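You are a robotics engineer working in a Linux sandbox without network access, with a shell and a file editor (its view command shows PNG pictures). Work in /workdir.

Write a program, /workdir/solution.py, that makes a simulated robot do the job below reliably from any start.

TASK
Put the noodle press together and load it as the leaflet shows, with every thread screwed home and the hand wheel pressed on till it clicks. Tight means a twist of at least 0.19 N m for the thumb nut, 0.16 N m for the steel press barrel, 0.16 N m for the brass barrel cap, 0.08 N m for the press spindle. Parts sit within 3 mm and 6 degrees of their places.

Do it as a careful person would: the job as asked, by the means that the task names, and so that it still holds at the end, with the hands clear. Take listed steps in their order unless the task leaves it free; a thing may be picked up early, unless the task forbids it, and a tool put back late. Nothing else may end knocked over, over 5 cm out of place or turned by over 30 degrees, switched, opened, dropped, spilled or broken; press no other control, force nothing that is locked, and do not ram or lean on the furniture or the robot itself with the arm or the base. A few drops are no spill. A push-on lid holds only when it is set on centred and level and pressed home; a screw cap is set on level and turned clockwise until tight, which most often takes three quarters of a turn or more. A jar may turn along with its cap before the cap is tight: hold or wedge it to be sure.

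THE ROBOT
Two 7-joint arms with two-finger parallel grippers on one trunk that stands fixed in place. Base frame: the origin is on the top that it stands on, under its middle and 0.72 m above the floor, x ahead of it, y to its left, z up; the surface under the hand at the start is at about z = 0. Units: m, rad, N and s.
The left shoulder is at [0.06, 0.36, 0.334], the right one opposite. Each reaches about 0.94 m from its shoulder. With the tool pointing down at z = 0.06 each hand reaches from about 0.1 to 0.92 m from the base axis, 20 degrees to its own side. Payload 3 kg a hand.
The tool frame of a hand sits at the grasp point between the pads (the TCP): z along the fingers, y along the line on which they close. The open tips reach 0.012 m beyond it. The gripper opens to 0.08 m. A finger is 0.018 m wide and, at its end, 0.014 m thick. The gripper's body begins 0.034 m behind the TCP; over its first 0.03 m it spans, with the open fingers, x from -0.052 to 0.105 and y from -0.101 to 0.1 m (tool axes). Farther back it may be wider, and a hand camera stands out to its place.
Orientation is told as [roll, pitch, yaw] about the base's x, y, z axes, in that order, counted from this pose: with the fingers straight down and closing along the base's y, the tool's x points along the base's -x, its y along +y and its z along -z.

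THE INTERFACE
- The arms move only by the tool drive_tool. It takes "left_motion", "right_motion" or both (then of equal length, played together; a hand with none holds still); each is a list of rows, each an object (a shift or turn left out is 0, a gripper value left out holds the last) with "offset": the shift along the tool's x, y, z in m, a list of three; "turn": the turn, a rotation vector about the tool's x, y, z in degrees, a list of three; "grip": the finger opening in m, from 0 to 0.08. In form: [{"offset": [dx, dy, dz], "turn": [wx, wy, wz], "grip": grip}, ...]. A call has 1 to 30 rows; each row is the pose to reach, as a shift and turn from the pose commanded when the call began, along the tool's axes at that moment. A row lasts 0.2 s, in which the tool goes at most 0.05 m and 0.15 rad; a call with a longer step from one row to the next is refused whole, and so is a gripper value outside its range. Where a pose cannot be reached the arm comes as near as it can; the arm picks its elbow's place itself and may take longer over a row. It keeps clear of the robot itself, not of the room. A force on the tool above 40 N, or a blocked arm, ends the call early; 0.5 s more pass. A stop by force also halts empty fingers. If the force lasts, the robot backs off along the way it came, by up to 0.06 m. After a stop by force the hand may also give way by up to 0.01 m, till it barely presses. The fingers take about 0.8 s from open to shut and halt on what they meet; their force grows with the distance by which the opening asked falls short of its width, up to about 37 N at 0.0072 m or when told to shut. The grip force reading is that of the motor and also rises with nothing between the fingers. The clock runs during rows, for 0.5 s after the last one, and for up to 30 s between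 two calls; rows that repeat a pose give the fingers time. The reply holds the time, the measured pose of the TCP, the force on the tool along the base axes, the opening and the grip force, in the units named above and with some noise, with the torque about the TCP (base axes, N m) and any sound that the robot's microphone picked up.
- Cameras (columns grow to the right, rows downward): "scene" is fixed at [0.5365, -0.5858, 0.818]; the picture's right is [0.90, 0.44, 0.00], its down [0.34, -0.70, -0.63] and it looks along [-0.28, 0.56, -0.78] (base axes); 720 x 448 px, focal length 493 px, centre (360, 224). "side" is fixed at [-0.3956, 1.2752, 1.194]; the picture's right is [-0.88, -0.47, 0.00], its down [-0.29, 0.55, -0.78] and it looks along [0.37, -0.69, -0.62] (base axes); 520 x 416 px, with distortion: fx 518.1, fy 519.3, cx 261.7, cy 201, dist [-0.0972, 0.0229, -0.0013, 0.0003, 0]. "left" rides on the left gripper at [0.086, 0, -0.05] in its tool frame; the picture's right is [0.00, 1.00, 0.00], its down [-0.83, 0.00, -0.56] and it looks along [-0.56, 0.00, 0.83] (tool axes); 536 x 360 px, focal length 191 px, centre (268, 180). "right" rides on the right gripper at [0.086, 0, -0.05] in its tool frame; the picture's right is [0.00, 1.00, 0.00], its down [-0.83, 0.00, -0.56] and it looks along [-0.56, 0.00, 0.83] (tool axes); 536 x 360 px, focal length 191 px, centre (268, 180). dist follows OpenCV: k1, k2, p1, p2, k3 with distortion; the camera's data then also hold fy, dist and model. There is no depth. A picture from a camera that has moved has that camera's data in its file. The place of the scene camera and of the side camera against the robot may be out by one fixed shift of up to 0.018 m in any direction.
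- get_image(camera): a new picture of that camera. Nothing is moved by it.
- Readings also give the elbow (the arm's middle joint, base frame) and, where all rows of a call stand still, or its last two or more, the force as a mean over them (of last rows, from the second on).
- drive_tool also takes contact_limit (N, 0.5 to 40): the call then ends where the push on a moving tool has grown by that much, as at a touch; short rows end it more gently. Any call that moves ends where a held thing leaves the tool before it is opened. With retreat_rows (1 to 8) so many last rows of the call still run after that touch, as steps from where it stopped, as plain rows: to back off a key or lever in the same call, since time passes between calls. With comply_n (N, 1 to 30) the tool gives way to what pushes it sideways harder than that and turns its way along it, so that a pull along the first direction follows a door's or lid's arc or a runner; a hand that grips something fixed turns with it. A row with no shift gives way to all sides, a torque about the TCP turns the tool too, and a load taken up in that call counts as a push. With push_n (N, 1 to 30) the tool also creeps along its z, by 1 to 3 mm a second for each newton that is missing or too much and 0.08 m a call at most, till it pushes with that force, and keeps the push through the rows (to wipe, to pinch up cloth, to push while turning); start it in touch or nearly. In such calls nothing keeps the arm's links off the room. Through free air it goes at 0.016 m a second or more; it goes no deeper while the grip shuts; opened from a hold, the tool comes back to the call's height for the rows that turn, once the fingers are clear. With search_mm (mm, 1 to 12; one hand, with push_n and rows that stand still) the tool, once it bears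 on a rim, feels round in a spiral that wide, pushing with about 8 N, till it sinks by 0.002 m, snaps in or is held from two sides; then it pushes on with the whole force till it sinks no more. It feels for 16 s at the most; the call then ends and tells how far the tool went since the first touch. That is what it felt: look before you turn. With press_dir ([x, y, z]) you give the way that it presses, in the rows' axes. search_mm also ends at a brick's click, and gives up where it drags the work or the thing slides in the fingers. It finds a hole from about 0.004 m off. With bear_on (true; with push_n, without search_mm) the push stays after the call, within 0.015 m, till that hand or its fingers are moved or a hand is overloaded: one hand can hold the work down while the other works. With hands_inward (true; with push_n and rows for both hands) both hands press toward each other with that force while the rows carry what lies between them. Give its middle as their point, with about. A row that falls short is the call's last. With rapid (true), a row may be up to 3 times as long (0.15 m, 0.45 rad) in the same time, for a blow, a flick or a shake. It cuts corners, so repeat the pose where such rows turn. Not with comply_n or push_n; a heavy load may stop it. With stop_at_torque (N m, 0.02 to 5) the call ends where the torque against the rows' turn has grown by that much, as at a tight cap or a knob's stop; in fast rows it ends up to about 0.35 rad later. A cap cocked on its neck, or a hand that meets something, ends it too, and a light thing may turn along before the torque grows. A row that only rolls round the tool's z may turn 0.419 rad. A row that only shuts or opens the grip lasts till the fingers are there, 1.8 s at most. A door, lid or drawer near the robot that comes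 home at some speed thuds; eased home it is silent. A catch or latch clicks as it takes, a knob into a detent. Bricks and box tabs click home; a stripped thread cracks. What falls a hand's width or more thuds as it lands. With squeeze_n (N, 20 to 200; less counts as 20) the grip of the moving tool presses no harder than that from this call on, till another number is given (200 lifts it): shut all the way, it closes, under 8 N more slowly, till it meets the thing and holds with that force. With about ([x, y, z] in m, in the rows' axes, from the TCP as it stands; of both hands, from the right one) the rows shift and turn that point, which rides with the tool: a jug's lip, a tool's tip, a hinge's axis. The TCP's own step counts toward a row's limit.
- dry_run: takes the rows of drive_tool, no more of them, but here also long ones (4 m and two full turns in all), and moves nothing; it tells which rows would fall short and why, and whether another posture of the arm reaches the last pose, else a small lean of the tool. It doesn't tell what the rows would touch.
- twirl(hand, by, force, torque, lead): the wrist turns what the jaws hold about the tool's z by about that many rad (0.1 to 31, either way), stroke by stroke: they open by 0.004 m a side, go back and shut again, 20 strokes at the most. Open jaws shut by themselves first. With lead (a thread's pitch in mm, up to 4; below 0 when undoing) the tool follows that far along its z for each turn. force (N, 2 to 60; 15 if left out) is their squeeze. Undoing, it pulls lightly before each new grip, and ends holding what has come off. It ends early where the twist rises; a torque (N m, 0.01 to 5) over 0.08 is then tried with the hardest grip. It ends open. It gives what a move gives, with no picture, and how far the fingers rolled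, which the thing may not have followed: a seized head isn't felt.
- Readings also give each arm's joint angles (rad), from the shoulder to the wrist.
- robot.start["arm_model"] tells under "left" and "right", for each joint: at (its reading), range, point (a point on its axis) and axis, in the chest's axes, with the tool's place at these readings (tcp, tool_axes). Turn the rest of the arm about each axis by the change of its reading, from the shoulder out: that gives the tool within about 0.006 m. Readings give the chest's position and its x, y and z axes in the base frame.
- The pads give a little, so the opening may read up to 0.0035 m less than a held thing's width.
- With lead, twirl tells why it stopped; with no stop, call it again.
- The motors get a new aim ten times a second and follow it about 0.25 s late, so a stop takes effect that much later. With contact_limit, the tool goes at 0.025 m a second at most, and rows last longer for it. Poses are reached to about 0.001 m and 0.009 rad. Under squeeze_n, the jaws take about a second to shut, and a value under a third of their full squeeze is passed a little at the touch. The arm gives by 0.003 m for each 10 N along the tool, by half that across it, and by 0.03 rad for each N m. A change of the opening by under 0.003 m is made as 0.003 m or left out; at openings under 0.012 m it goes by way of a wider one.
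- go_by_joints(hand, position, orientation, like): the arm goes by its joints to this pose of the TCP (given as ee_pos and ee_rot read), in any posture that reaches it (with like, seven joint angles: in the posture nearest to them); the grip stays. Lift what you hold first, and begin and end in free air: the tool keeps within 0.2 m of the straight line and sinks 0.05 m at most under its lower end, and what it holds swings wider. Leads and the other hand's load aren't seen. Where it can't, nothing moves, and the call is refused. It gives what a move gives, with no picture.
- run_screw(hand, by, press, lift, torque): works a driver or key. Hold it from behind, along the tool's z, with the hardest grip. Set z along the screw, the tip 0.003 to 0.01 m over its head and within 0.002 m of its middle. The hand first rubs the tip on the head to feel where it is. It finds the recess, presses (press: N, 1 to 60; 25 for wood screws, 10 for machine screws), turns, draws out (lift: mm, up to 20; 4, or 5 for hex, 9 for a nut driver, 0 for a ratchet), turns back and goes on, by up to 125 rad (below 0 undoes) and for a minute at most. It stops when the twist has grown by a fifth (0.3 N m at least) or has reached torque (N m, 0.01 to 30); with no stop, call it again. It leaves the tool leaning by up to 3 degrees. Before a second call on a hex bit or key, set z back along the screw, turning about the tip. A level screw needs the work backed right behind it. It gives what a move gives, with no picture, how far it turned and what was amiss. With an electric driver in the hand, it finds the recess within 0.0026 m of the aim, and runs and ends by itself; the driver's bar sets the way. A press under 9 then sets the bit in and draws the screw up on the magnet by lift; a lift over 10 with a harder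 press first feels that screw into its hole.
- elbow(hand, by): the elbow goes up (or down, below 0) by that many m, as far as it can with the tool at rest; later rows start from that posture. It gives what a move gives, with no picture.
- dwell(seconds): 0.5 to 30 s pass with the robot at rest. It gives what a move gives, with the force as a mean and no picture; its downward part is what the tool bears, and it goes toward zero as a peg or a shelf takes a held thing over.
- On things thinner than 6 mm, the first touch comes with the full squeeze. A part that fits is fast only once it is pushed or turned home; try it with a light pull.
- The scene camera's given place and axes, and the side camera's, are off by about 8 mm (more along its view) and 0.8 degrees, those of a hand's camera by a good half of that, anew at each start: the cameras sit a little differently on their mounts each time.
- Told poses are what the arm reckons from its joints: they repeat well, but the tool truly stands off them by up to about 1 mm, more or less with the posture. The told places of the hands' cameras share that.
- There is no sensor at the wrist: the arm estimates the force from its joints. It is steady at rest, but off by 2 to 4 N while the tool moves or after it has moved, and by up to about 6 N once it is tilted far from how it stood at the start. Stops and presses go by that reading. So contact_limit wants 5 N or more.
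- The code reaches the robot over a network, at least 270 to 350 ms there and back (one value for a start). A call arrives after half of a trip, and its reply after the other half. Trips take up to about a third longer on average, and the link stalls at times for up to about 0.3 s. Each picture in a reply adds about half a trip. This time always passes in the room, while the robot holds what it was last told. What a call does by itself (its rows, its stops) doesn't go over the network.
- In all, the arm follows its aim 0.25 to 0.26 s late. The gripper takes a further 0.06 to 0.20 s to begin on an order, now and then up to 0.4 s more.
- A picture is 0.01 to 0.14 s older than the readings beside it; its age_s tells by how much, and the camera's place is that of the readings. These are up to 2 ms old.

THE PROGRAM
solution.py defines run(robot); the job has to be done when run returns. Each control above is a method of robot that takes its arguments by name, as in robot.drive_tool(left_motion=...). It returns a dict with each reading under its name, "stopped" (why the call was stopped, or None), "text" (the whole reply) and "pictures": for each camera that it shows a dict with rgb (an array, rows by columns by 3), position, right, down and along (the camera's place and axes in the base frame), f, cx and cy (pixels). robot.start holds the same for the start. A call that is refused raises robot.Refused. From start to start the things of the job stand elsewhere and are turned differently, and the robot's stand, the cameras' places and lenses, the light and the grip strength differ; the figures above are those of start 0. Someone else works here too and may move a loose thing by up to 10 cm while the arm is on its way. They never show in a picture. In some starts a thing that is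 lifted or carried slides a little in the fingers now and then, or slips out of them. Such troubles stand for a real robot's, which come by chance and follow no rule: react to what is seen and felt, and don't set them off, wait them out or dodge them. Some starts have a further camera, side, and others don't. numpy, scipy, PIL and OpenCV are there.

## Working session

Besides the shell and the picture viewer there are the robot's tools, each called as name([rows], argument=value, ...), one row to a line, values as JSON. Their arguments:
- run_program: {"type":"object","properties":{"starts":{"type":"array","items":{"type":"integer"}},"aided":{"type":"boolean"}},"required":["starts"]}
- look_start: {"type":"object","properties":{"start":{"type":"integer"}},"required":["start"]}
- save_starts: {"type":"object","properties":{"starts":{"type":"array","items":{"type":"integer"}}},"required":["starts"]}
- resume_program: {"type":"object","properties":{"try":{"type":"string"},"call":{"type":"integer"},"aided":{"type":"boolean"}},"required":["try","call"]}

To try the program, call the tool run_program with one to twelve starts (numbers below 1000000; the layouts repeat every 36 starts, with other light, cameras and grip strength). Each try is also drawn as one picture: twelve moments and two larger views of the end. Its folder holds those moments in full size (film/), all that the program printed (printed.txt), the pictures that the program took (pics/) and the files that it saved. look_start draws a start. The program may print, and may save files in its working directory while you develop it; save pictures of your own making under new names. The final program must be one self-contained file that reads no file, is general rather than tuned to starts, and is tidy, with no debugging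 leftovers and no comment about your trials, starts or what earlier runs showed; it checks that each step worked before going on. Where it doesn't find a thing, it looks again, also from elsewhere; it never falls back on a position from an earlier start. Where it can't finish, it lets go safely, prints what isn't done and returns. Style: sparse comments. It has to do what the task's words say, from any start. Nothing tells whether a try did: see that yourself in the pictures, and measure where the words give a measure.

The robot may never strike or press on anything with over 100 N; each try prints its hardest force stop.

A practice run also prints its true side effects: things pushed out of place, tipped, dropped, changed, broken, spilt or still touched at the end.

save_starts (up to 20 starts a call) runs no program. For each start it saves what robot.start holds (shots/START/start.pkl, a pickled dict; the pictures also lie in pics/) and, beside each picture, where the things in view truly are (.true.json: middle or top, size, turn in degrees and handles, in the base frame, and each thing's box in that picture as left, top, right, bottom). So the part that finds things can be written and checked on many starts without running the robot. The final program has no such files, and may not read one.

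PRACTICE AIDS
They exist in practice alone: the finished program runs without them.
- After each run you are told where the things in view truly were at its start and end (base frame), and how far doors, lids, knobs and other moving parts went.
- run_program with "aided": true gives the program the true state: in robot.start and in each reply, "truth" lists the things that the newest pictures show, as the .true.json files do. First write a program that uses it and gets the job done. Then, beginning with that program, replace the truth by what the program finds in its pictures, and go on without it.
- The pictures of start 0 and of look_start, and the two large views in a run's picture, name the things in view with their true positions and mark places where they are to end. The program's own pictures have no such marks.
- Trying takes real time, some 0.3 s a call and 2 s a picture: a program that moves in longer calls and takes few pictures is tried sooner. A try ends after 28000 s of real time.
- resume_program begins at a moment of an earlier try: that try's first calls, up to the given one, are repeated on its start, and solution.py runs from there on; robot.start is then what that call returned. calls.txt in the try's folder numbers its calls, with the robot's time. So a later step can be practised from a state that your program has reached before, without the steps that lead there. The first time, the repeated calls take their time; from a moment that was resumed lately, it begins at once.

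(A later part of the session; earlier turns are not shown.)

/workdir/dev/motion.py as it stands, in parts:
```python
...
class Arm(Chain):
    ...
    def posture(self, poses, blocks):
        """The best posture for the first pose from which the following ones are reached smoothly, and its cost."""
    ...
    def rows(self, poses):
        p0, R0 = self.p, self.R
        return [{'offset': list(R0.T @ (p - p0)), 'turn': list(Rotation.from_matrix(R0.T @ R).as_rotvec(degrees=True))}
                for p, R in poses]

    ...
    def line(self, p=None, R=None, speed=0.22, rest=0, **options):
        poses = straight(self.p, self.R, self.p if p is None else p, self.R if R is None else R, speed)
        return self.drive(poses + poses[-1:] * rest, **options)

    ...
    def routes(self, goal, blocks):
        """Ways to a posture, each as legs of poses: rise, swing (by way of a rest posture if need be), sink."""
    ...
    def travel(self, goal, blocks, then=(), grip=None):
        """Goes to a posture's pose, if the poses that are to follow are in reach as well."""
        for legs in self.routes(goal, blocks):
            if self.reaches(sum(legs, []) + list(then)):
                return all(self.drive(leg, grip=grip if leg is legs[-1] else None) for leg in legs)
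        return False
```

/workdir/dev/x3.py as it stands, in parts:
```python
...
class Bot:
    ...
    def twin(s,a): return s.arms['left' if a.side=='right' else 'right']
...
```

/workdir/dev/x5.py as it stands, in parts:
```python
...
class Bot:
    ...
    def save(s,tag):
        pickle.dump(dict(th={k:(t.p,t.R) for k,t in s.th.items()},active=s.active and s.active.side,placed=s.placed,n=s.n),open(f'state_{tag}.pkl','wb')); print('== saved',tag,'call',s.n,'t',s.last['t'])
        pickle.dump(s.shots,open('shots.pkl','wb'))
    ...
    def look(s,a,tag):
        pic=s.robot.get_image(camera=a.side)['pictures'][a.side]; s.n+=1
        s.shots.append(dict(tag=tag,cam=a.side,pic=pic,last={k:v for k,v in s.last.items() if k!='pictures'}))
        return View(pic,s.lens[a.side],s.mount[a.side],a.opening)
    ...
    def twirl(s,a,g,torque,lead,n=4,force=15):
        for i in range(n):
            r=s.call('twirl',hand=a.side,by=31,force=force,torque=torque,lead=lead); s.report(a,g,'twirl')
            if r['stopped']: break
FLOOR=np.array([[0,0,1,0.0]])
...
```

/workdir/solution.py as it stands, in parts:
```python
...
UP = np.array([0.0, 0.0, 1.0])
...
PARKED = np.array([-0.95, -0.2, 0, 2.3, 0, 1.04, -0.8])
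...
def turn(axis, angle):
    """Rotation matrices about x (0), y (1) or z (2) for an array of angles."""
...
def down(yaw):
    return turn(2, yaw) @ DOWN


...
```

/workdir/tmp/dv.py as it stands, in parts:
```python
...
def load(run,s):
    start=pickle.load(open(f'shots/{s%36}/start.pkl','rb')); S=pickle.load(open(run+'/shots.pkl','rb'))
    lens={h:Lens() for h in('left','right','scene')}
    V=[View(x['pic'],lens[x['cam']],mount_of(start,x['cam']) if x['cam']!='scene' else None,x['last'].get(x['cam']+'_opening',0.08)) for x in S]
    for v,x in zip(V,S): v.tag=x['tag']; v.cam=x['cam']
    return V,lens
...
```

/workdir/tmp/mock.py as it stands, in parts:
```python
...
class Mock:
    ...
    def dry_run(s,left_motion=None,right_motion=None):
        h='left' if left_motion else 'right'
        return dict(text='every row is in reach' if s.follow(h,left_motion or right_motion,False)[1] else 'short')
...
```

resume_program(try="009_start0", call=208, aided=true)

```text
start 0: the program crashed; ended at 743 s after 14 calls; force stops 0; side effects: none; picture: runs/011_start0/film.png
truly, at the start (base frame, m): press leg middle [0.416, 0.234, 0.048], turned -91.0 degrees; press leg middle [0.415, 0.184, 0.048], turned -91.0 degrees; green catch dish middle [0.257, 0.207, 0.011], turned 97.0 degrees; blue press bridge middle [0.131, 0.044, 0.01], turned 65.0 degrees; pierced brass die middle [0.132, 0.192, 0.004], turned -177.0 degrees; red seal ring middle [0.177, -0.137, 0.004], turned 112.0 degrees; rice dough plug middle [0.09, -0.206, 0.017], turned -176.0 degrees; wooden piston middle [0.411, -0.071, 0.011], turned 120.0 degrees; thumb nut middle [0.377, 0.338, 0.008], turned -34.0 degrees; thumb nut middle [0.353, 0.281, 0.008], turned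 -72.0 degrees; steel press barrel middle [0.35, -0.34, 0.032], turned -34.0 degrees; brass barrel cap middle [0.285, -0.158, 0.013], turned 107.0 degrees; press spindle middle [0.221, 0.336, 0.011], turned -13.0 degrees; black hand wheel middle [0.41, -0.235, 0.009], turned -149.0 degrees; leaflet middle [0.61, 0.027, 0.121], turned -87.0 degrees; pan support middle [0.357, 0.463, 0.048], turned 0.0 degrees
truly, at the end (base frame, m): press leg middle [0.315, 0.118, 0.053], turned -92.0 degrees; press leg middle [0.315, -0.018, 0.053], turned -92.0 degrees; green catch dish middle [0.257, 0.207, 0.011], turned 97.0 degrees; blue press bridge middle [0.316, 0.051, 0.084], turned 90.0 degrees; red seal ring middle [0.315, 0.051, 0.096], turned 142.0 degrees; rice dough plug middle [0.09, -0.206, 0.017], turned -176.0 degrees; wooden piston middle [0.411, -0.071, 0.011], turned 120.0 degrees; thumb nut middle [0.315, -0.018, 0.091], turned -110.0 degrees; thumb nut middle [0.315, 0.118, 0.091], turned -55.0 degrees; steel press barrel middle [0.316, 0.051, 0.118], turned -89.0 degrees; brass barrel cap middle [0.285, -0.158, 0.013], turned 107.0 degrees; press spindle middle [0.221, 0.336, 0.011], turned -13.0 degrees; black hand wheel middle [0.41, -0.235, 0.009], turned -149.0 degrees; leg rack middle [0.415, 0.184, 0.011], turned -91.0 degrees; leaflet middle [0.61, 0.027, 0.121], turned -87.0 degrees; small dough ball middle [0.22, -0.675, 0.021], turned -20.0 degrees
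sture reaches the last pose from here; it does with the tool turned by [-0.192, -0.192, 0.0] rad about the base axes)
   dry left hand would fall short: row 25, 26, 27, 28, 29, 30 (row 25: the arm would meet the other arm; short by 0.005 m and 0.0 rad; no clear posture reaches the last pose from here; it does with the tool turned by [-0.192, -0.192, 0.0] rad about the base axes)
   dry left hand would fall short: row 22, 23, 24 (row 22: the arm would meet the other arm; short by 0.034 m and 0.052 rad; no clear posture reaches the last pose from here; it does with the tool turned by [-0.244, 0.07, 0.0] rad about the base axes)
   dry left hand would fall short: row 26, 27, 28 (row 26: the arm would meet the other arm; short by 0.035 m and 0.035 rad; no clear posture reaches the last pose from here; it does with the tool turned by [-0.14, -0.227, 0.0] rad about the base axes)
   dry left hand would fall short: row 26, 27, 28, 29, 30 (row 26: the arm would meet the other arm; short by 0.034 m and 0.035 rad; no clear posture reaches the last pose from here; it does with the tool turned by [-0.14, -0.227, 0.0] rad about the base axes)
   dry left hand would fall short: row 20, 21, 22 (row 20: the arm would meet the other arm; short by 0.034 m and 0.052 rad; no clear posture reaches the last pose from here; it does with the tool turned by [-0.524, 0.0, 0.0] rad about the base axes)
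   dry left hand would fall short: row 28, 29, 30 (row 28: the arm would meet the other arm; short by 0.037 m and 0.052 rad; another posture of the arm reaches the last pose)
   dry left hand would fall short: row 25, 26, 27, 28, 29, 30 (row 25: the arm would meet the other arm; short by 0.004 m and 0.0 rad; another posture of the arm reaches the last pose)
Traceback (most recent call last):
  File "solution.py", line 731, in run
    k='dough'; b.pick(k,L,close=soft); g=B.at([0,0,.129]); R=b.hover(k,L,g,DOWNS,0.045,refs=('base','barrel')); b.lower(L,g,R,0.026,5,0); b.release(k,L,z=0.092); b.save(k)
               ~~~~~~^^^^^^^^^^^^^^^^
  File "solution.py", line 673, in pick
    poses=s.go(a,[([(p+0.05*UP,R),(p,R)],0) for p,R in s.grasps(t,tilts)],s.blocks([key]),s.blocks(),op,op)
  File "solution.py", line 659, in go
    raise RuntimeError('no way')
RuntimeError: no way
```

```bash
cd /workdir; d=$(ls -d runs/* | tail -1); echo $d; cat $d/printed.txt | cut -c1-330
```

```text
runs/011_start0
    twirl the twist at the wrist rose to the torque asked for ['fingers rolled: 0.035', 'strokes: 2']
    twirl part at [ 1.5  0.6 86. ] force [0.9 0.9 1.9] torque [-0.02, 0.25, 0.18] open 68.1 q7 -1.95 t 735.6
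   after: score 0.60 [ 0.6  1.5 85.9] yaw -123.0
   truth [('steel press barrel', [0.316, 0.051, 0.118], 0, -89.0)]
== saved barrel2 call 213 t 738.4
   dry left hand would fall short: row 21, 22, 23 (row 21: the arm would meet the other arm; short by 0.035 m and 0.052 rad; no clear posture reaches the last pose from here; it does with the tool turned by [-0.506, 0.14, 0.0] rad about the base axes)
   dry left hand would fall short: row 24, 25, 26 (row 24: the arm would meet the other arm; short by 0.035 m and 0.052 rad; no clear posture reaches the last pose from here; it does with the tool turned by [-0.192, -0.192, 0.0] rad about the base axes)
   dry left hand would fall short: row 25, 26, 27, 28, 29, 30 (row 25: the arm would meet the other arm; short by 0.005 m and 0.0 rad; no clear posture reaches the last pose from here; it does with the tool turned by [-0.192, -0.192, 0.0] rad about the base axes)
   dry left hand would fall short: row 22, 23, 24 (row 22: the arm would meet the other arm; short by 0.034 m and 0.052 rad; no clear posture reaches the last pose from here; it does with the tool turned by [-0.244, 0.07, 0.0] rad about the base axes)
   dry left hand would fall short: row 26, 27, 28 (row 26: the arm would meet the other arm; short by 0.035 m and 0.035 rad; no clear posture reaches the last pose from here; it does with the tool turned by [-0.14, -0.227, 0.0] rad about the base axes)
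   dry left hand would fall short: row 26, 27, 28, 29, 30 (row 26: the arm would meet the other arm; short by 0.034 m and 0.035 rad; no clear posture reaches the last pose from here; it does with the tool turned by [-0.14, -0.227, 0.0] rad about the base axes)
   dry left hand would fall short: row 20, 21, 22 (row 20: the arm would meet the other arm; short by 0.034 m and 0.052 rad; no clear posture reaches the last pose from here; it does with the tool turned by [-0.524, 0.0, 0.0] rad about the base axes)
   dry left hand would fall short: row 28, 29, 30 (row 28: the arm would meet the other arm; short by 0.037 m and 0.052 rad; another posture of the arm reaches the last pose)
   dry left hand would fall short: row 25, 26, 27, 28, 29, 30 (row 25: the arm would meet the other arm; short by 0.004 m and 0.0 rad; another posture of the arm reaches the last pose)
Traceback (most recent call last):
  File "solution.py", line 731, in run
    k='dough'; b.pick(k,L,close=soft); g=B.at([0,0,.129]); R=b.hover(k,L,g,DOWNS,0.045,refs=('base','barrel')); b.lower(L,g,R,0.026,5,0); b.release(k,L,z=0.092); b.save(k)
               ~~~~~~^^^^^^^^^^^^^^^^
  File "solution.py", line 673, in pick
    poses=s.go(a,[([(p+0.05*UP,R),(p,R)],0) for p,R in s.grasps(t,tilts)],s.blocks([key]),s.blocks(),op,op)
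  File "solution.py", line 659, in go
    raise RuntimeError('no way')
RuntimeError: no way
```

```bash
cd /workdir
cat > dev/x6run.py <<'E'
def run(robot):
    b=Bot(robot); L,Rr=b.arms; rng=np.random.default_rng(int(abs(L.p).sum()*1e5))
    room=[np.array([[0,0,1,0.11]]),np.array([[0,0,1,0.25],[-0.74,0,0.67,-0.74*0.43]]),np.array([[-1,0,0,-0.78]])]
    pickle.dump({k:v for k,v in robot.start.items()},open('start.pkl','wb'))
    for a in b.arms: a.line(np.r_[min(a.p[0],0.58),a.p[1],0.37] if a.p[0]>0.58 and a.p[2]>0.29 else np.r_[a.p[:2],0.37])
    order=sorted(b.arms,key=lambda a:-a.outward*a.p[1])
    for a in order: print('park',a.side,a.travel(PARKED,room),a.p*1000,np.round(a.q,2).tolist())
    for a in b.arms:
        for q1,r,z,flip,tilt in((-0.9,.36,.24,0,.45),(-0.1,.36,.24,0,.45),(0.7,.36,.24,0,.45),(1.3,.36,.24,0,.45),(1.1,.42,.24,1,0),(0.6,.46,.26,1,0),(-0.2,.42,.26,1,0),(-0.9,.42,.24,.5,0.2)):
            az=-a.outward*q1; p=a.shoulder*[1,1,0]+[r*np.cos(az),r*np.sin(az),z]; R=down(az-a.outward*flip*3.0)@turn(1,tilt)
            q,c=a.posture([(p,R)],room); ok=q is not None and a.travel(q,room)
            print(a.side,q1,flip,ok,'%.1f'%c,None if q is None else np.round(q,2).tolist(),np.round(a.q,2).tolist(),(a.p-p)*1000,b.last['t'])
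            if ok: a.line(rest=1); b.look(a,'survey')
        print('park',a.travel(PARKED,room))
    b.save('survey'); data=[]; t0=time.time()
    for a in b.arms:
        n=0
        while n<30:
            own=rng.random()<0.5; c=(a if own else a.twin).shoulder; ang=rng.uniform(-2,2); r=rng.uniform(0.12,0.32)
            p=np.array([c[0]+r*np.cos(ang),c[1]+r*np.sin(ang),rng.choice([0.016,0.03,0.06,0.1,0.18])]); R=down(rng.uniform(-3.14,3.14))@turn(1,rng.choice([0,0,.3,-.3,.6,.8]))
            poses=[(p+0.05*UP,R),(p,R)]; q,cost=a.posture(poses,[])
            if q is None: continue
            legs=next(a.routes(q,[FLOOR]),None)
            if legs is None: continue
            P=sum(legs,[])+poses[1:]; picked=[P[i] for i in np.unique(np.linspace(0,len(P)-1,30).round().astype(int))]; n+=1
            try: txt=robot.dry_run(**{a.side+'_motion':a.rows(picked)})['text']
            except robot.Refused as e: txt='refused '+str(e)
            data.append(dict(side=a.side,own=own,q=q,cost=cost,poses=picked,text=txt,twin=a.twin.q))
    pickle.dump(data,open('dry.pkl','wb')); print('dry real s',time.time()-t0)
E
cat dev/{kin,motion,vision,shapes,x5,x6run}.py > solution.py
cat > tmp/q4.py <<'E'
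import os,sys; os.chdir('/workdir/tmp')
exec(open('/workdir/solution.py').read()); exec(open('/workdir/tmp/mock.py').read())
for s in sys.argv[1:]:
    st=pickle.load(open(f'/workdir/shots/{s}/start.pkl','rb'))
    t=time.time(); run(Mock(st)); print(time.time()-t)
E
python3 tmp/q4.py 0 5 2>&1 | cut -c1-220; rm -f tmp/state_* tmp/shots.pkl tmp/start.pkl tmp/dry.pkl
```

```text
park left True [338.9 750.3 330.6] [-0.41, -0.23, -0.52, 2.3, -0.13, 1.05, -0.7]
park right True [ 338.9 -749.9  330.6] [-1.68, -0.26, 0.69, 2.3, 0.19, 1.06, -0.95]
left -0.9 0 True 0.0 [-0.88, -0.16, -0.02, 2.47, -0.0, 1.29, 0.0] [-0.24, -0.21, -0.65, 2.46, -0.11, 1.3, 0.1] [ 0.  0. -0.] 14.5
left -0.1 0 True 0.0 [-0.08, -0.16, -0.02, 2.47, -0.0, 1.29, 0.0] [0.56, -0.21, -0.65, 2.46, -0.11, 1.3, 0.1] [ 0. -0. -0.] 18.2
left 0.7 0 True 0.0 [0.72, -0.16, -0.02, 2.47, -0.0, 1.29, 0.0] [1.36, -0.21, -0.65, 2.46, -0.11, 1.3, 0.1] [-0. -0. -0.] 21.9
left 1.3 0 True 0.0 [1.32, -0.16, -0.02, 2.47, -0.0, 1.29, 0.0] [1.96, -0.21, -0.65, 2.46, -0.11, 1.3, 0.1] [-0. -0. -0.] 25.2
left 1.1 1 True 0.0 [1.11, -0.25, -0.01, 2.61, -0.0, 0.78, -3.0] [2.26, -0.59, -1.16, 2.56, -0.67, 0.96, -2.5] [ 0. -0.  0.] 33.349999999999994
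left 0.6 1 True 0.0 [0.61, -0.16, -0.01, 2.46, -0.0, 0.85, -3.0] [1.89, -0.53, -1.25, 2.42, -0.61, 0.99, -2.55] [ 0. -0.  0.] 36.849999999999994
left -0.2 1 True 0.0 [-0.19, -0.29, -0.01, 2.58, -0.0, 0.84, -3.0] [0.88, -0.57, -1.06, 2.55, -0.6, 0.98, -2.55] [-0. -0.  0.] 40.949999999999996
left -0.9 0.5 True 0.2 [-0.81, -0.23, -0.03, 2.58, -0.28, 0.83, -1.25] [-0.81, -0.23, -0.03, 2.58, -0.28, 0.83, -1.25] [ 0. -0. -0.] 48.099999999999994
park True
right -0.9 0 True 0.0 [-0.88, -0.16, -0.02, 2.47, -0.0, 1.29, 0.0] [-1.25, -0.17, 0.34, 2.46, 0.05, 1.29, -0.05] [ 0. -0. -0.] 54.449999999999996
right -0.1 0 True 0.0 [-0.08, -0.16, -0.02, 2.47, -0.0, 1.29, 0.0] [-0.45, -0.17, 0.34, 2.46, 0.05, 1.29, -0.05] [ 0.  0. -0.] 58.15
right 0.7 0 True 0.0 [0.72, -0.16, -0.02, 2.47, -0.0, 1.29, 0.0] [0.35, -0.17, 0.34, 2.46, 0.05, 1.29, -0.05] [-0.  0. -0.] 61.85
right 1.3 0 True 0.0 [1.32, -0.16, -0.02, 2.47, -0.0, 1.29, 0.0] [0.95, -0.17, 0.34, 2.46, 0.05, 1.29, -0.05] [-0.  0. -0.] 65.15
right 1.1 1 True 0.0 [1.11, -0.25, -0.01, 2.61, -0.0, 0.78, -3.0] [2.07, -0.43, -0.98, 2.58, -0.47, 0.86, -2.65] [0. 0. 0.] 73.3
right 0.6 1 True 0.0 [0.61, -0.16, -0.01, 2.46, -0.0, 0.85, -3.0] [1.71, -0.36, -1.09, 2.44, -0.4, 0.91, -2.7] [0. 0. 0.] 76.6
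right -0.2 1 True 0.0 [-0.19, -0.29, -0.01, 2.58, -0.0, 0.84, -3.0] [0.64, -0.42, -0.84, 2.57, -0.4, 0.9, -2.7] [-0. -0.  0.] 80.5
right -0.9 0.5 True 0.2 [-0.81, -0.23, -0.03, 2.58, -0.28, 0.83, -1.25] [-0.59, -0.24, -0.25, 2.58, -0.34, 0.85, -1.2] [ 0.  0. -0.] 87.64999999999999
park True
== saved survey call 79 t 91.35
dry real s 1.630976676940918
2.359144449234009
park right True [ 338.8 -750.1  330.5] [-1.22, -0.21, 0.26, 2.3, 0.06, 1.04, -0.85]
park left True [338.8 750.1 330.5] [-1.47, -0.23, 0.5, 2.3, 0.13, 1.05, -0.9]
left -0.9 0 True 0.0 [-0.88, -0.16, -0.02, 2.47, -0.0, 1.29, 0.0] [-0.88, -0.16, -0.02, 2.47, -0.0, 1.29, 0.0] [ 0.  0. -0.] 13.5
left -0.1 0 True 0.0 [-0.08, -0.16, -0.02, 2.47, -0.0, 1.29, 0.0] [-0.08, -0.16, -0.02, 2.47, -0.0, 1.29, 0.0] [ 0. -0. -0.] 17.2
left 0.7 0 True 0.0 [0.72, -0.16, -0.02, 2.47, -0.0, 1.29, 0.0] [0.72, -0.16, -0.02, 2.47, -0.0, 1.29, 0.0] [-0. -0. -0.] 20.9
left 1.3 0 True 0.0 [1.32, -0.16, -0.02, 2.47, -0.0, 1.29, 0.0] [1.32, -0.16, -0.02, 2.47, -0.0, 1.29, 0.0] [-0.  0. -0.] 24.2
left 1.1 1 True 0.0 [1.11, -0.25, -0.01, 2.61, -0.0, 0.78, -3.0] [2.14, -0.48, -1.05, 2.58, -0.54, 0.89, -2.6] [-0.  0.  0.] 32.349999999999994
left 0.6 1 True 0.0 [0.61, -0.17, -0.01, 2.46, -0.0, 0.85, -3.0] [1.78, -0.41, -1.16, 2.44, -0.47, 0.93, -2.65] [-0.  0. -0.] 35.64999999999999
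left -0.2 1 True 0.0 [-0.19, -0.29, -0.01, 2.58, -0.0, 0.84, -3.0] [0.73, -0.46, -0.92, 2.56, -0.46, 0.93, -2.65] [-0. -0. -0.] 39.74999999999999
left -0.9 0.5 True 0.2 [-0.81, -0.23, -0.03, 2.58, -0.28, 0.84, -1.25] [-0.81, -0.23, -0.03, 2.58, -0.28, 0.84, -1.25] [ 0. -0. -0.] 46.89999999999999
park True
right -0.9 0 True 0.0 [-0.88, -0.16, -0.02, 2.47, -0.0, 1.29, 0.0] [-1.25, -0.17, 0.34, 2.46, 0.05, 1.29, -0.05] [ 0. -0. -0.] 53.05
right -0.1 0 True 0.0 [-0.08, -0.16, -0.02, 2.47, -0.0, 1.29, 0.0] [-0.45, -0.17, 0.34, 2.46, 0.05, 1.29, -0.05] [ 0.  0. -0.] 56.75
right 0.7 0 True 0.0 [0.72, -0.16, -0.02, 2.47, -0.0, 1.29, 0.0] [0.35, -0.17, 0.34, 2.46, 0.05, 1.29, -0.05] [-0.  0. -0.] 60.45
right 1.3 0 True 0.0 [1.32, -0.16, -0.02, 2.47, -0.0, 1.29, 0.0] [0.95, -0.17, 0.34, 2.46, 0.05, 1.29, -0.05] [-0. -0. -0.] 63.75
right 1.1 1 True 0.0 [1.11, -0.25, -0.01, 2.61, -0.0, 0.78, -3.0] [2.07, -0.43, -0.98, 2.58, -0.47, 0.86, -2.65] [-0. -0.  0.] 71.89999999999999
right 0.6 1 True 0.0 [0.61, -0.17, -0.01, 2.46, -0.0, 0.85, -3.0] [1.71, -0.36, -1.09, 2.44, -0.4, 0.91, -2.7] [-0. -0. -0.] 75.19999999999999
right -0.2 1 True 0.0 [-0.19, -0.29, -0.01, 2.58, -0.0, 0.84, -3.0] [0.64, -0.42, -0.84, 2.57, -0.4, 0.9, -2.7] [-0. -0. -0.] 79.1
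right -0.9 0.5 True 0.2 [-0.81, -0.23, -0.03, 2.58, -0.28, 0.84, -1.25] [-0.59, -0.24, -0.25, 2.58, -0.34, 0.85, -1.2] [ 0.  0. -0.] 86.24999999999999
park True
== saved survey call 79 t 89.94999999999999
dry real s 1.6217782497406006
2.3435466289520264
```

```bash
cd /workdir && sed -i 's/^PARKED = .*/PARKED = np.array([-0.85, -0.25, 0, 2.45, 0, 0.94, -0.8])/' dev/kin.py && cat dev/{kin,motion,vision,shapes,x5,x6run}.py > solution.py && python3 tmp/q4.py 22 34 2>&1 | grep -v "^left\|^right" | cut -c1-220; rm -f tmp/state_* tmp/shots.pkl tmp/start.pkl tmp/dry.pkl; df -h /workdir | tail -1
```

```text
park left True [356.4 697.4 294.5] [-0.11, -0.33, -0.71, 2.44, -0.26, 0.97, -0.6]
park right True [ 356.4 -697.4  294.5] [-1.58, -0.33, 0.7, 2.44, 0.26, 0.97, -1.0]
park True
park True
== saved survey call 79 t 90.14999999999999
dry real s 2.0524919033050537
2.741337776184082
park right True [ 356.5 -697.4  294.3] [-0.84, -0.25, -0.01, 2.45, -0.0, 0.94, -0.8]
   dry short
park left True [356.5 697.4 294.3] [-0.84, -0.25, -0.01, 2.45, -0.0, 0.94, -0.8]
park True
park True
== saved survey call 81 t 92.19999999999997
dry real s 1.7045507431030273
2.4342827796936035
/dev/vda        252G  1.7G   80G   2% /
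```

run_program(starts=[36,37,38,39,40,41,42,43,44,45,46,47])

```text
start 36: the program ran to its end; ended at 132 s after 139 calls; force stops 0; side effects: none; picture: runs/012_start36/film.png
truly, at the start (base frame, m): press leg middle [0.416, 0.234, 0.048], turned -91.0 degrees; press leg middle [0.415, 0.184, 0.048], turned -91.0 degrees; green catch dish middle [0.257, 0.207, 0.011], turned 97.0 degrees; blue press bridge middle [0.131, 0.044, 0.01], turned 65.0 degrees; pierced brass die middle [0.132, 0.192, 0.004], turned -177.0 degrees; red seal ring middle [0.177, -0.138, 0.004], turned 112.0 degrees; rice dough plug middle [0.09, -0.206, 0.017], turned -176.0 degrees; wooden piston middle [0.411, -0.071, 0.011], turned 120.0 degrees; thumb nut middle [0.378, 0.338, 0.008], turned -34.0 degrees; thumb nut middle [0.353, 0.281, 0.008], turned -72.0 degrees; steel press barrel middle [0.35, -0.34, 0.032], turned -34.0 degrees; brass barrel cap middle [0.285, -0.158, 0.013], turned 107.0 degrees; press spindle middle [0.221, 0.336, 0.011], turned -13.0 degrees; black hand wheel middle [0.41, -0.235, 0.009], turned -149.0 degrees; leaflet middle [0.61, 0.027, 0.121], turned -87.0 degrees; pan support middle [0.357, 0.463, 0.048], turned 0.0 degrees
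truly, at the end (base frame, m): press leg middle [0.416, 0.234, 0.048], turned -91.0 degrees; press leg middle [0.415, 0.184, 0.048], turned -91.0 degrees; green catch dish middle [0.257, 0.207, 0.011], turned 97.0 degrees; blue press bridge middle [0.131, 0.044, 0.01], turned 65.0 degrees; pierced brass die middle [0.132, 0.192, 0.004], turned -177.0 degrees; red seal ring middle [0.177, -0.138, 0.004], turned 112.0 degrees; rice dough plug middle [0.09, -0.206, 0.017], turned -176.0 degrees; wooden piston middle [0.411, -0.071, 0.011], turned 120.0 degrees; thumb nut middle [0.378, 0.338, 0.008], turned -34.0 degrees; thumb nut middle [0.353, 0.281, 0.008], turned -72.0 degrees; steel press barrel middle [0.35, -0.34, 0.032], turned -34.0 degrees; brass barrel cap middle [0.285, -0.158, 0.013], turned 107.0 degrees; press spindle middle [0.221, 0.336, 0.011], turned -13.0 degrees; black hand wheel middle [0.41, -0.235, 0.009], turned -149.0 degrees; pan support middle [0.357, 0.551, 0.048], turned 0.0 degrees; burner frame middle [0.326, 0.72, 0.023], turned -90.0 degrees
park left True [356.1 698.1 294.2] [-0.47, -0.27, -0.38, 2.45, -0.12, 0.95, -0.71]
park right True [ 355.6 -697.9  294.7] [-0.28, -0.3, -0.56, 2.45, -0.19, 0.95, -0.65]
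left -0.9 0 True 0.0 [-0.88, -0.16, -0.02, 2.47, -0.0, 1.29, 0.0] [-0.56, -0.18, -0.34, 2.46, -0.04, 1.29, 0.04] [ 0.5 -0.2  0.7] 15.5
left -0.1 0 True 0.0 [-0.08, -0.16, -0.02, 2.47, -0.0, 1.29, 0.0] [-0.15, -0.16, 0.05, 2.46, 0.0, 1.3, -0.0] [-0.4 -0.6 -0.9] 20.1
left 0.7 0 True 0.0 [0.72, -0.16, -0.02, 2.47, -0.0, 1.29, 0.0] [0.26, -0.18, 0.43, 2.46, 0.06, 1.29, -0.06] [ 0.3 -0.4  0.4] 24.7
left 1.3 0 True 0.0 [1.32, -0.16, -0.02, 2.47, -0.0, 1.29, 0.0] [0.58, -0.22, 0.71, 2.47, 0.13, 1.3, -0.13] [-0.3  0.9  1.1] 28.9
left 1.1 1 True 0.0 [1.11, -0.25, -0.01, 2.61, -0.0, 0.78, -3.0] [0.86, -0.26, 0.24, 2.6, 0.08, 0.79, -3.06] [-0.3  0.5  0. ] 38.0
left 0.6 1 True 0.0 [0.61, -0.17, -0.01, 2.46, -0.0, 0.85, -3.0] [0.59, -0.16, 0.0, 2.46, 0.01, 0.84, -3.01] [ 0.6 -1.4 -1.1] 42.8
left -0.2 1 True 0.0 [-0.19, -0.29, -0.01, 2.58, -0.0, 0.84, -3.0] [0.12, -0.3, -0.31, 2.58, -0.13, 0.85, -2.9] [ 1.2 -0.3  1.1] 49.0
left -0.9 0.5 True 0.2 [-0.81, -0.23, -0.03, 2.58, -0.28, 0.84, -1.25] [-0.48, -0.25, -0.37, 2.58, -0.38, 0.86, -1.18] [-0.3  0.  -0.1] 57.7
park True
right -0.9 0 True 0.0 [-0.88, -0.16, -0.02, 2.47, -0.0, 1.29, 0.0] [-0.39, -0.19, -0.51, 2.47, -0.08, 1.29, 0.08] [-0.4  0.1 -0.8] 64.9
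right -0.1 0 True 0.0 [-0.08, -0.16, -0.02, 2.47, -0.0, 1.29, 0.0] [0.02, -0.17, -0.11, 2.47, -0.02, 1.29, 0.02] [-0.7  1.2  0.6] 69.5
right 0.7 0 True 0.0 [0.72, -0.16, -0.02, 2.47, -0.0, 1.29, 0.0] [0.41, -0.17, 0.29, 2.47, 0.04, 1.29, -0.04] [-0.8 -0.2 -0.4] 74.0
right 1.3 0 True 0.0 [1.32, -0.16, -0.02, 2.47, -0.0, 1.29, 0.0] [0.72, -0.19, 0.58, 2.46, 0.09, 1.3, -0.08] [-0.3  1.3  0.4] 78.1
right 1.1 1 True 0.0 [1.11, -0.25, -0.01, 2.61, -0.0, 0.78, -3.0] [0.94, -0.25, 0.16, 2.61, 0.05, 0.78, -3.04] [-0.2 -0.2 -0.3] 87.2
right 0.6 1 True 0.0 [0.61, -0.17, -0.01, 2.46, -0.0, 0.85, -3.0] [0.67, -0.16, -0.07, 2.46, -0.01, 0.85, -3.0] [ 0.5  0.1 -1.4] 91.4
right -0.2 1 True 0.0 [-0.19, -0.29, -0.01, 2.58, -0.0, 0.84, -3.0] [0.26, -0.32, -0.46, 2.58, -0.18, 0.85, -2.87] [1.2 0.2 0.4] 96.9
right -0.9 0.5 True 0.2 [-0.81, -0.23, -0.03, 2.58, -0.28, 0.84, -1.25] [-0.37, -0.26, -0.47, 2.58, -0.42, 0.87, -1.13] [ 0.   0.3 -0.6] 105.8
park True
== saved survey call 79 t 110.2
dry real s 40.41407370567322

start 37: the program ran to its end; ended at 135 s after 139 calls; force stops 0; side effects: none; picture: runs/012_start37/film.png
truly, at the start (base frame, m): press leg middle [0.433, 0.349, 0.048], turned -91.0 degrees; press leg middle [0.432, 0.299, 0.048], turned -91.0 degrees; green catch dish middle [0.211, 0.193, 0.011], turned 40.0 degrees; blue press bridge middle [0.428, 0.078, 0.01], turned -93.0 degrees; pierced brass die middle [0.234, -0.011, 0.004], turned 109.0 degrees; red seal ring middle [0.416, -0.268, 0.004], turned 22.0 degrees; rice dough plug middle [0.231, -0.214, 0.017], turned -44.0 degrees; wooden piston middle [0.17, 0.076, 0.011], turned -146.0 degrees; thumb nut middle [0.285, 0.328, 0.008], turned -116.0 degrees; thumb nut middle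 [0.368, 0.317, 0.008], turned -101.0 degrees; steel press barrel middle [0.148, -0.114, 0.032], turned 93.0 degrees; brass barrel cap middle [0.234, -0.133, 0.013], turned -11.0 degrees; press spindle middle [0.344, 0.248, 0.011], turned -55.0 degrees; black hand wheel middle [0.39, -0.071, 0.009], turned -171.0 degrees; leaflet middle [0.611, 0.03, 0.121], turned -86.0 degrees; pan support middle [0.357, 0.469, 0.048], turned 0.0 degrees
truly, at the end (base frame, m): press leg middle [0.433, 0.349, 0.048], turned -91.0 degrees; press leg middle [0.432, 0.299, 0.048], turned -91.0 degrees; green catch dish middle [0.211, 0.193, 0.011], turned 40.0 degrees; blue press bridge middle [0.428, 0.078, 0.01], turned -93.0 degrees; pierced brass die middle [0.234, -0.011, 0.004], turned 109.0 degrees; red seal ring middle [0.416, -0.268, 0.004], turned 22.0 degrees; rice dough plug middle [0.231, -0.214, 0.017], turned -44.0 degrees; wooden piston middle [0.17, 0.076, 0.011], turned -146.0 degrees; thumb nut middle [0.285, 0.328, 0.008], turned -116.0 degrees; thumb nut middle [0.368, 0.317, 0.008], turned -101.0 degrees; steel press barrel middle [0.148, -0.114, 0.032], turned 93.0 degrees; brass barrel cap middle [0.234, -0.133, 0.013], turned -11.0 degrees; press spindle middle [0.344, 0.248, 0.011], turned -55.0 degrees; black hand wheel middle [0.39, -0.071, 0.009], turned -171.0 degrees; pan support middle [0.357, 0.601, 0.048], turned 0.0 degrees; pan support middle [0.357, 0.557, 0.048], turned 0.0 degrees
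truly, parts that move: second left window handle turns from 0 (shut) to 90 (open) degrees: 0 at the start, 0 to 0 on the way, 0 at the end
park left True [357.7 696.9 294.8] [-0.41, -0.27, -0.42, 2.45, -0.14, 0.94, -0.69]
park right True [ 356.3 -695.7  294.5] [-0.27, -0.3, -0.56, 2.45, -0.19, 0.96, -0.65]
left -0.9 0 True 0.0 [-0.88, -0.16, -0.02, 2.47, -0.0, 1.29, 0.0] [-0.51, -0.18, -0.38, 2.47, -0.06, 1.29, 0.06] [ 0.3 -0.7  0.4] 15.7
left -0.1 0 True 0.0 [-0.08, -0.16, -0.02, 2.47, -0.0, 1.29, 0.0] [-0.1, -0.16, 0.01, 2.46, 0.0, 1.29, 0.0] [ 0.3 -0.8 -0.3] 21.0
left 0.7 0 True 0.0 [0.72, -0.16, -0.02, 2.47, -0.0, 1.29, 0.0] [0.3, -0.18, 0.39, 2.47, 0.06, 1.29, -0.06] [-0.8  0.   0.1] 25.7
left 1.3 0 True 0.0 [1.32, -0.16, -0.02, 2.47, -0.0, 1.29, 0.0] [0.61, -0.22, 0.68, 2.46, 0.12, 1.3, -0.11] [-0.5 -0.1  1.4] 29.9
left 1.1 1 True 0.0 [1.11, -0.25, -0.01, 2.61, -0.0, 0.78, -3.0] [0.88, -0.25, 0.23, 2.6, 0.08, 0.78, -3.06] [ 0.1 -0.7 -0.1] 39.1
left 0.6 1 True 0.0 [0.61, -0.16, -0.01, 2.46, -0.0, 0.85, -3.0] [0.61, -0.16, -0.01, 2.46, 0.0, 0.85, -3.0] [ 0.2  0.4 -0.8] 43.5
left -0.2 1 True 0.0 [-0.19, -0.29, -0.01, 2.58, -0.0, 0.84, -3.0] [0.17, -0.31, -0.37, 2.58, -0.15, 0.85, -2.89] [-0.3  0.2  0.5] 48.4
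left -0.9 0.5 True 0.2 [-0.81, -0.23, -0.03, 2.58, -0.28, 0.83, -1.25] [-0.43, -0.25, -0.41, 2.58, -0.39, 0.86, -1.17] [ 0.3 -0.3 -0.5] 56.4
park True
right -0.9 0 True 0.0 [-0.88, -0.16, -0.02, 2.47, -0.0, 1.29, 0.0] [-0.38, -0.19, -0.51, 2.46, -0.08, 1.29, 0.08] [ 1.3 -0.1  0.1] 63.9
right -0.1 0 True 0.0 [-0.08, -0.16, -0.02, 2.47, -0.0, 1.29, 0.0] [0.02, -0.17, -0.11, 2.47, -0.02, 1.29, 0.02] [-0.6  0.2  1.2] 68.8
right 0.7 0 True 0.0 [0.72, -0.16, -0.02, 2.47, -0.0, 1.29, 0.0] [0.41, -0.18, 0.28, 2.47, 0.04, 1.28, -0.04] [ 1.2 -0.   0.3] 73.8
right 1.3 0 True 0.0 [1.32, -0.16, -0.02, 2.47, -0.0, 1.29, 0.0] [0.72, -0.19, 0.58, 2.46, 0.09, 1.3, -0.08] [-0.1  0.6  0.4] 78.0
right 1.1 1 True 0.0 [1.11, -0.25, -0.01, 2.61, -0.0, 0.78, -3.0] [0.94, -0.25, 0.17, 2.61, 0.05, 0.78, -3.04] [ 0.3  0.9 -0.6] 87.2
right 0.6 1 True 0.0 [0.61, -0.16, -0.01, 2.46, -0.0, 0.85, -3.0] [0.67, -0.17, -0.07, 2.46, -0.01, 0.85, -2.99] [-0.6  0.4  0.3] 92.4
right -0.2 1 True 0.0 [-0.19, -0.29, -0.01, 2.58, -0.0, 0.84, -3.0] [0.26, -0.32, -0.46, 2.58, -0.19, 0.86, -2.86] [-0.1  0.5  1.2] 98.7
right -0.9 0.5 True 0.2 [-0.81, -0.23, -0.03, 2.58, -0.28, 0.83, -1.25] [-0.36, -0.26, -0.48, 2.57, -0.42, 0.88, -1.14] [ 0.1  0.6 -0.1] 107.5
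park True
== saved survey call 79 t 112.0
dry real s 38.15581774711609

start 38: the program ran to its end; ended at 124 s after 138 calls; force stops 0; side effects: none; picture: runs/012_start38/film.png
truly, at the start (base frame, m): press leg middle [0.335, 0.101, 0.048], turned -92.0 degrees; press leg middle [0.333, 0.051, 0.048], turned -92.0 degrees; green catch dish middle [0.158, -0.228, 0.011], turned 89.0 degrees; blue press bridge middle [0.436, -0.194, 0.01], turned -82.0 degrees; pierced brass die middle [0.41, -0.583, 0.004], turned -10.0 degrees; red seal ring middle [0.312, -0.484, 0.004], turned -20.0 degrees; rice dough plug middle [0.465, -0.346, 0.017], turned -123.0 degrees; wooden piston middle [0.407, -0.406, 0.011], turned 4.0 degrees; thumb nut middle [0.259, -0.318, 0.008], turned 88.0 degrees; thumb nut middle [0.219, -0.054, 0.008], turned -172.0 degrees; steel press barrel middle [0.165, -0.443, 0.032], turned 19.0 degrees; brass barrel cap middle [0.168, -0.559, 0.013], turned 110.0 degrees; press spindle middle [0.288, -0.071, 0.011], turned 75.0 degrees; black hand wheel middle [0.491, -0.462, 0.009], turned 43.0 degrees; leaflet middle [0.622, -0.177, 0.121], turned -89.0 degrees; pan support middle [0.357, 0.169, 0.048], turned 0.0 degrees
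truly, at the end (base frame, m): press leg middle [0.335, 0.101, 0.048], turned -92.0 degrees; press leg middle [0.333, 0.051, 0.048], turned -92.0 degrees; green catch dish middle [0.158, -0.228, 0.011], turned 89.0 degrees; blue press bridge middle [0.436, -0.194, 0.01], turned -82.0 degrees; pierced brass die middle [0.41, -0.583, 0.004], turned -10.0 degrees; red seal ring middle [0.312, -0.484, 0.004], turned -20.0 degrees; rice dough plug middle [0.465, -0.346, 0.017], turned -123.0 degrees; wooden piston middle [0.407, -0.406, 0.011], turned 4.0 degrees; thumb nut middle [0.259, -0.318, 0.008], turned 88.0 degrees; thumb nut middle [0.219, -0.054, 0.008], turned -172.0 degrees; steel press barrel middle [0.165, -0.443, 0.032], turned 19.0 degrees; brass barrel cap middle [0.168, -0.559, 0.013], turned 110.0 degrees; press spindle middle [0.288, -0.071, 0.011], turned 75.0 degrees; black hand wheel middle [0.491, -0.462, 0.009], turned 43.0 degrees; small dough ball middle [0.22, -0.845, 0.021], turned -70.0 degrees; burner frame middle [0.326, 0.47, 0.023], turned -90.0 degrees
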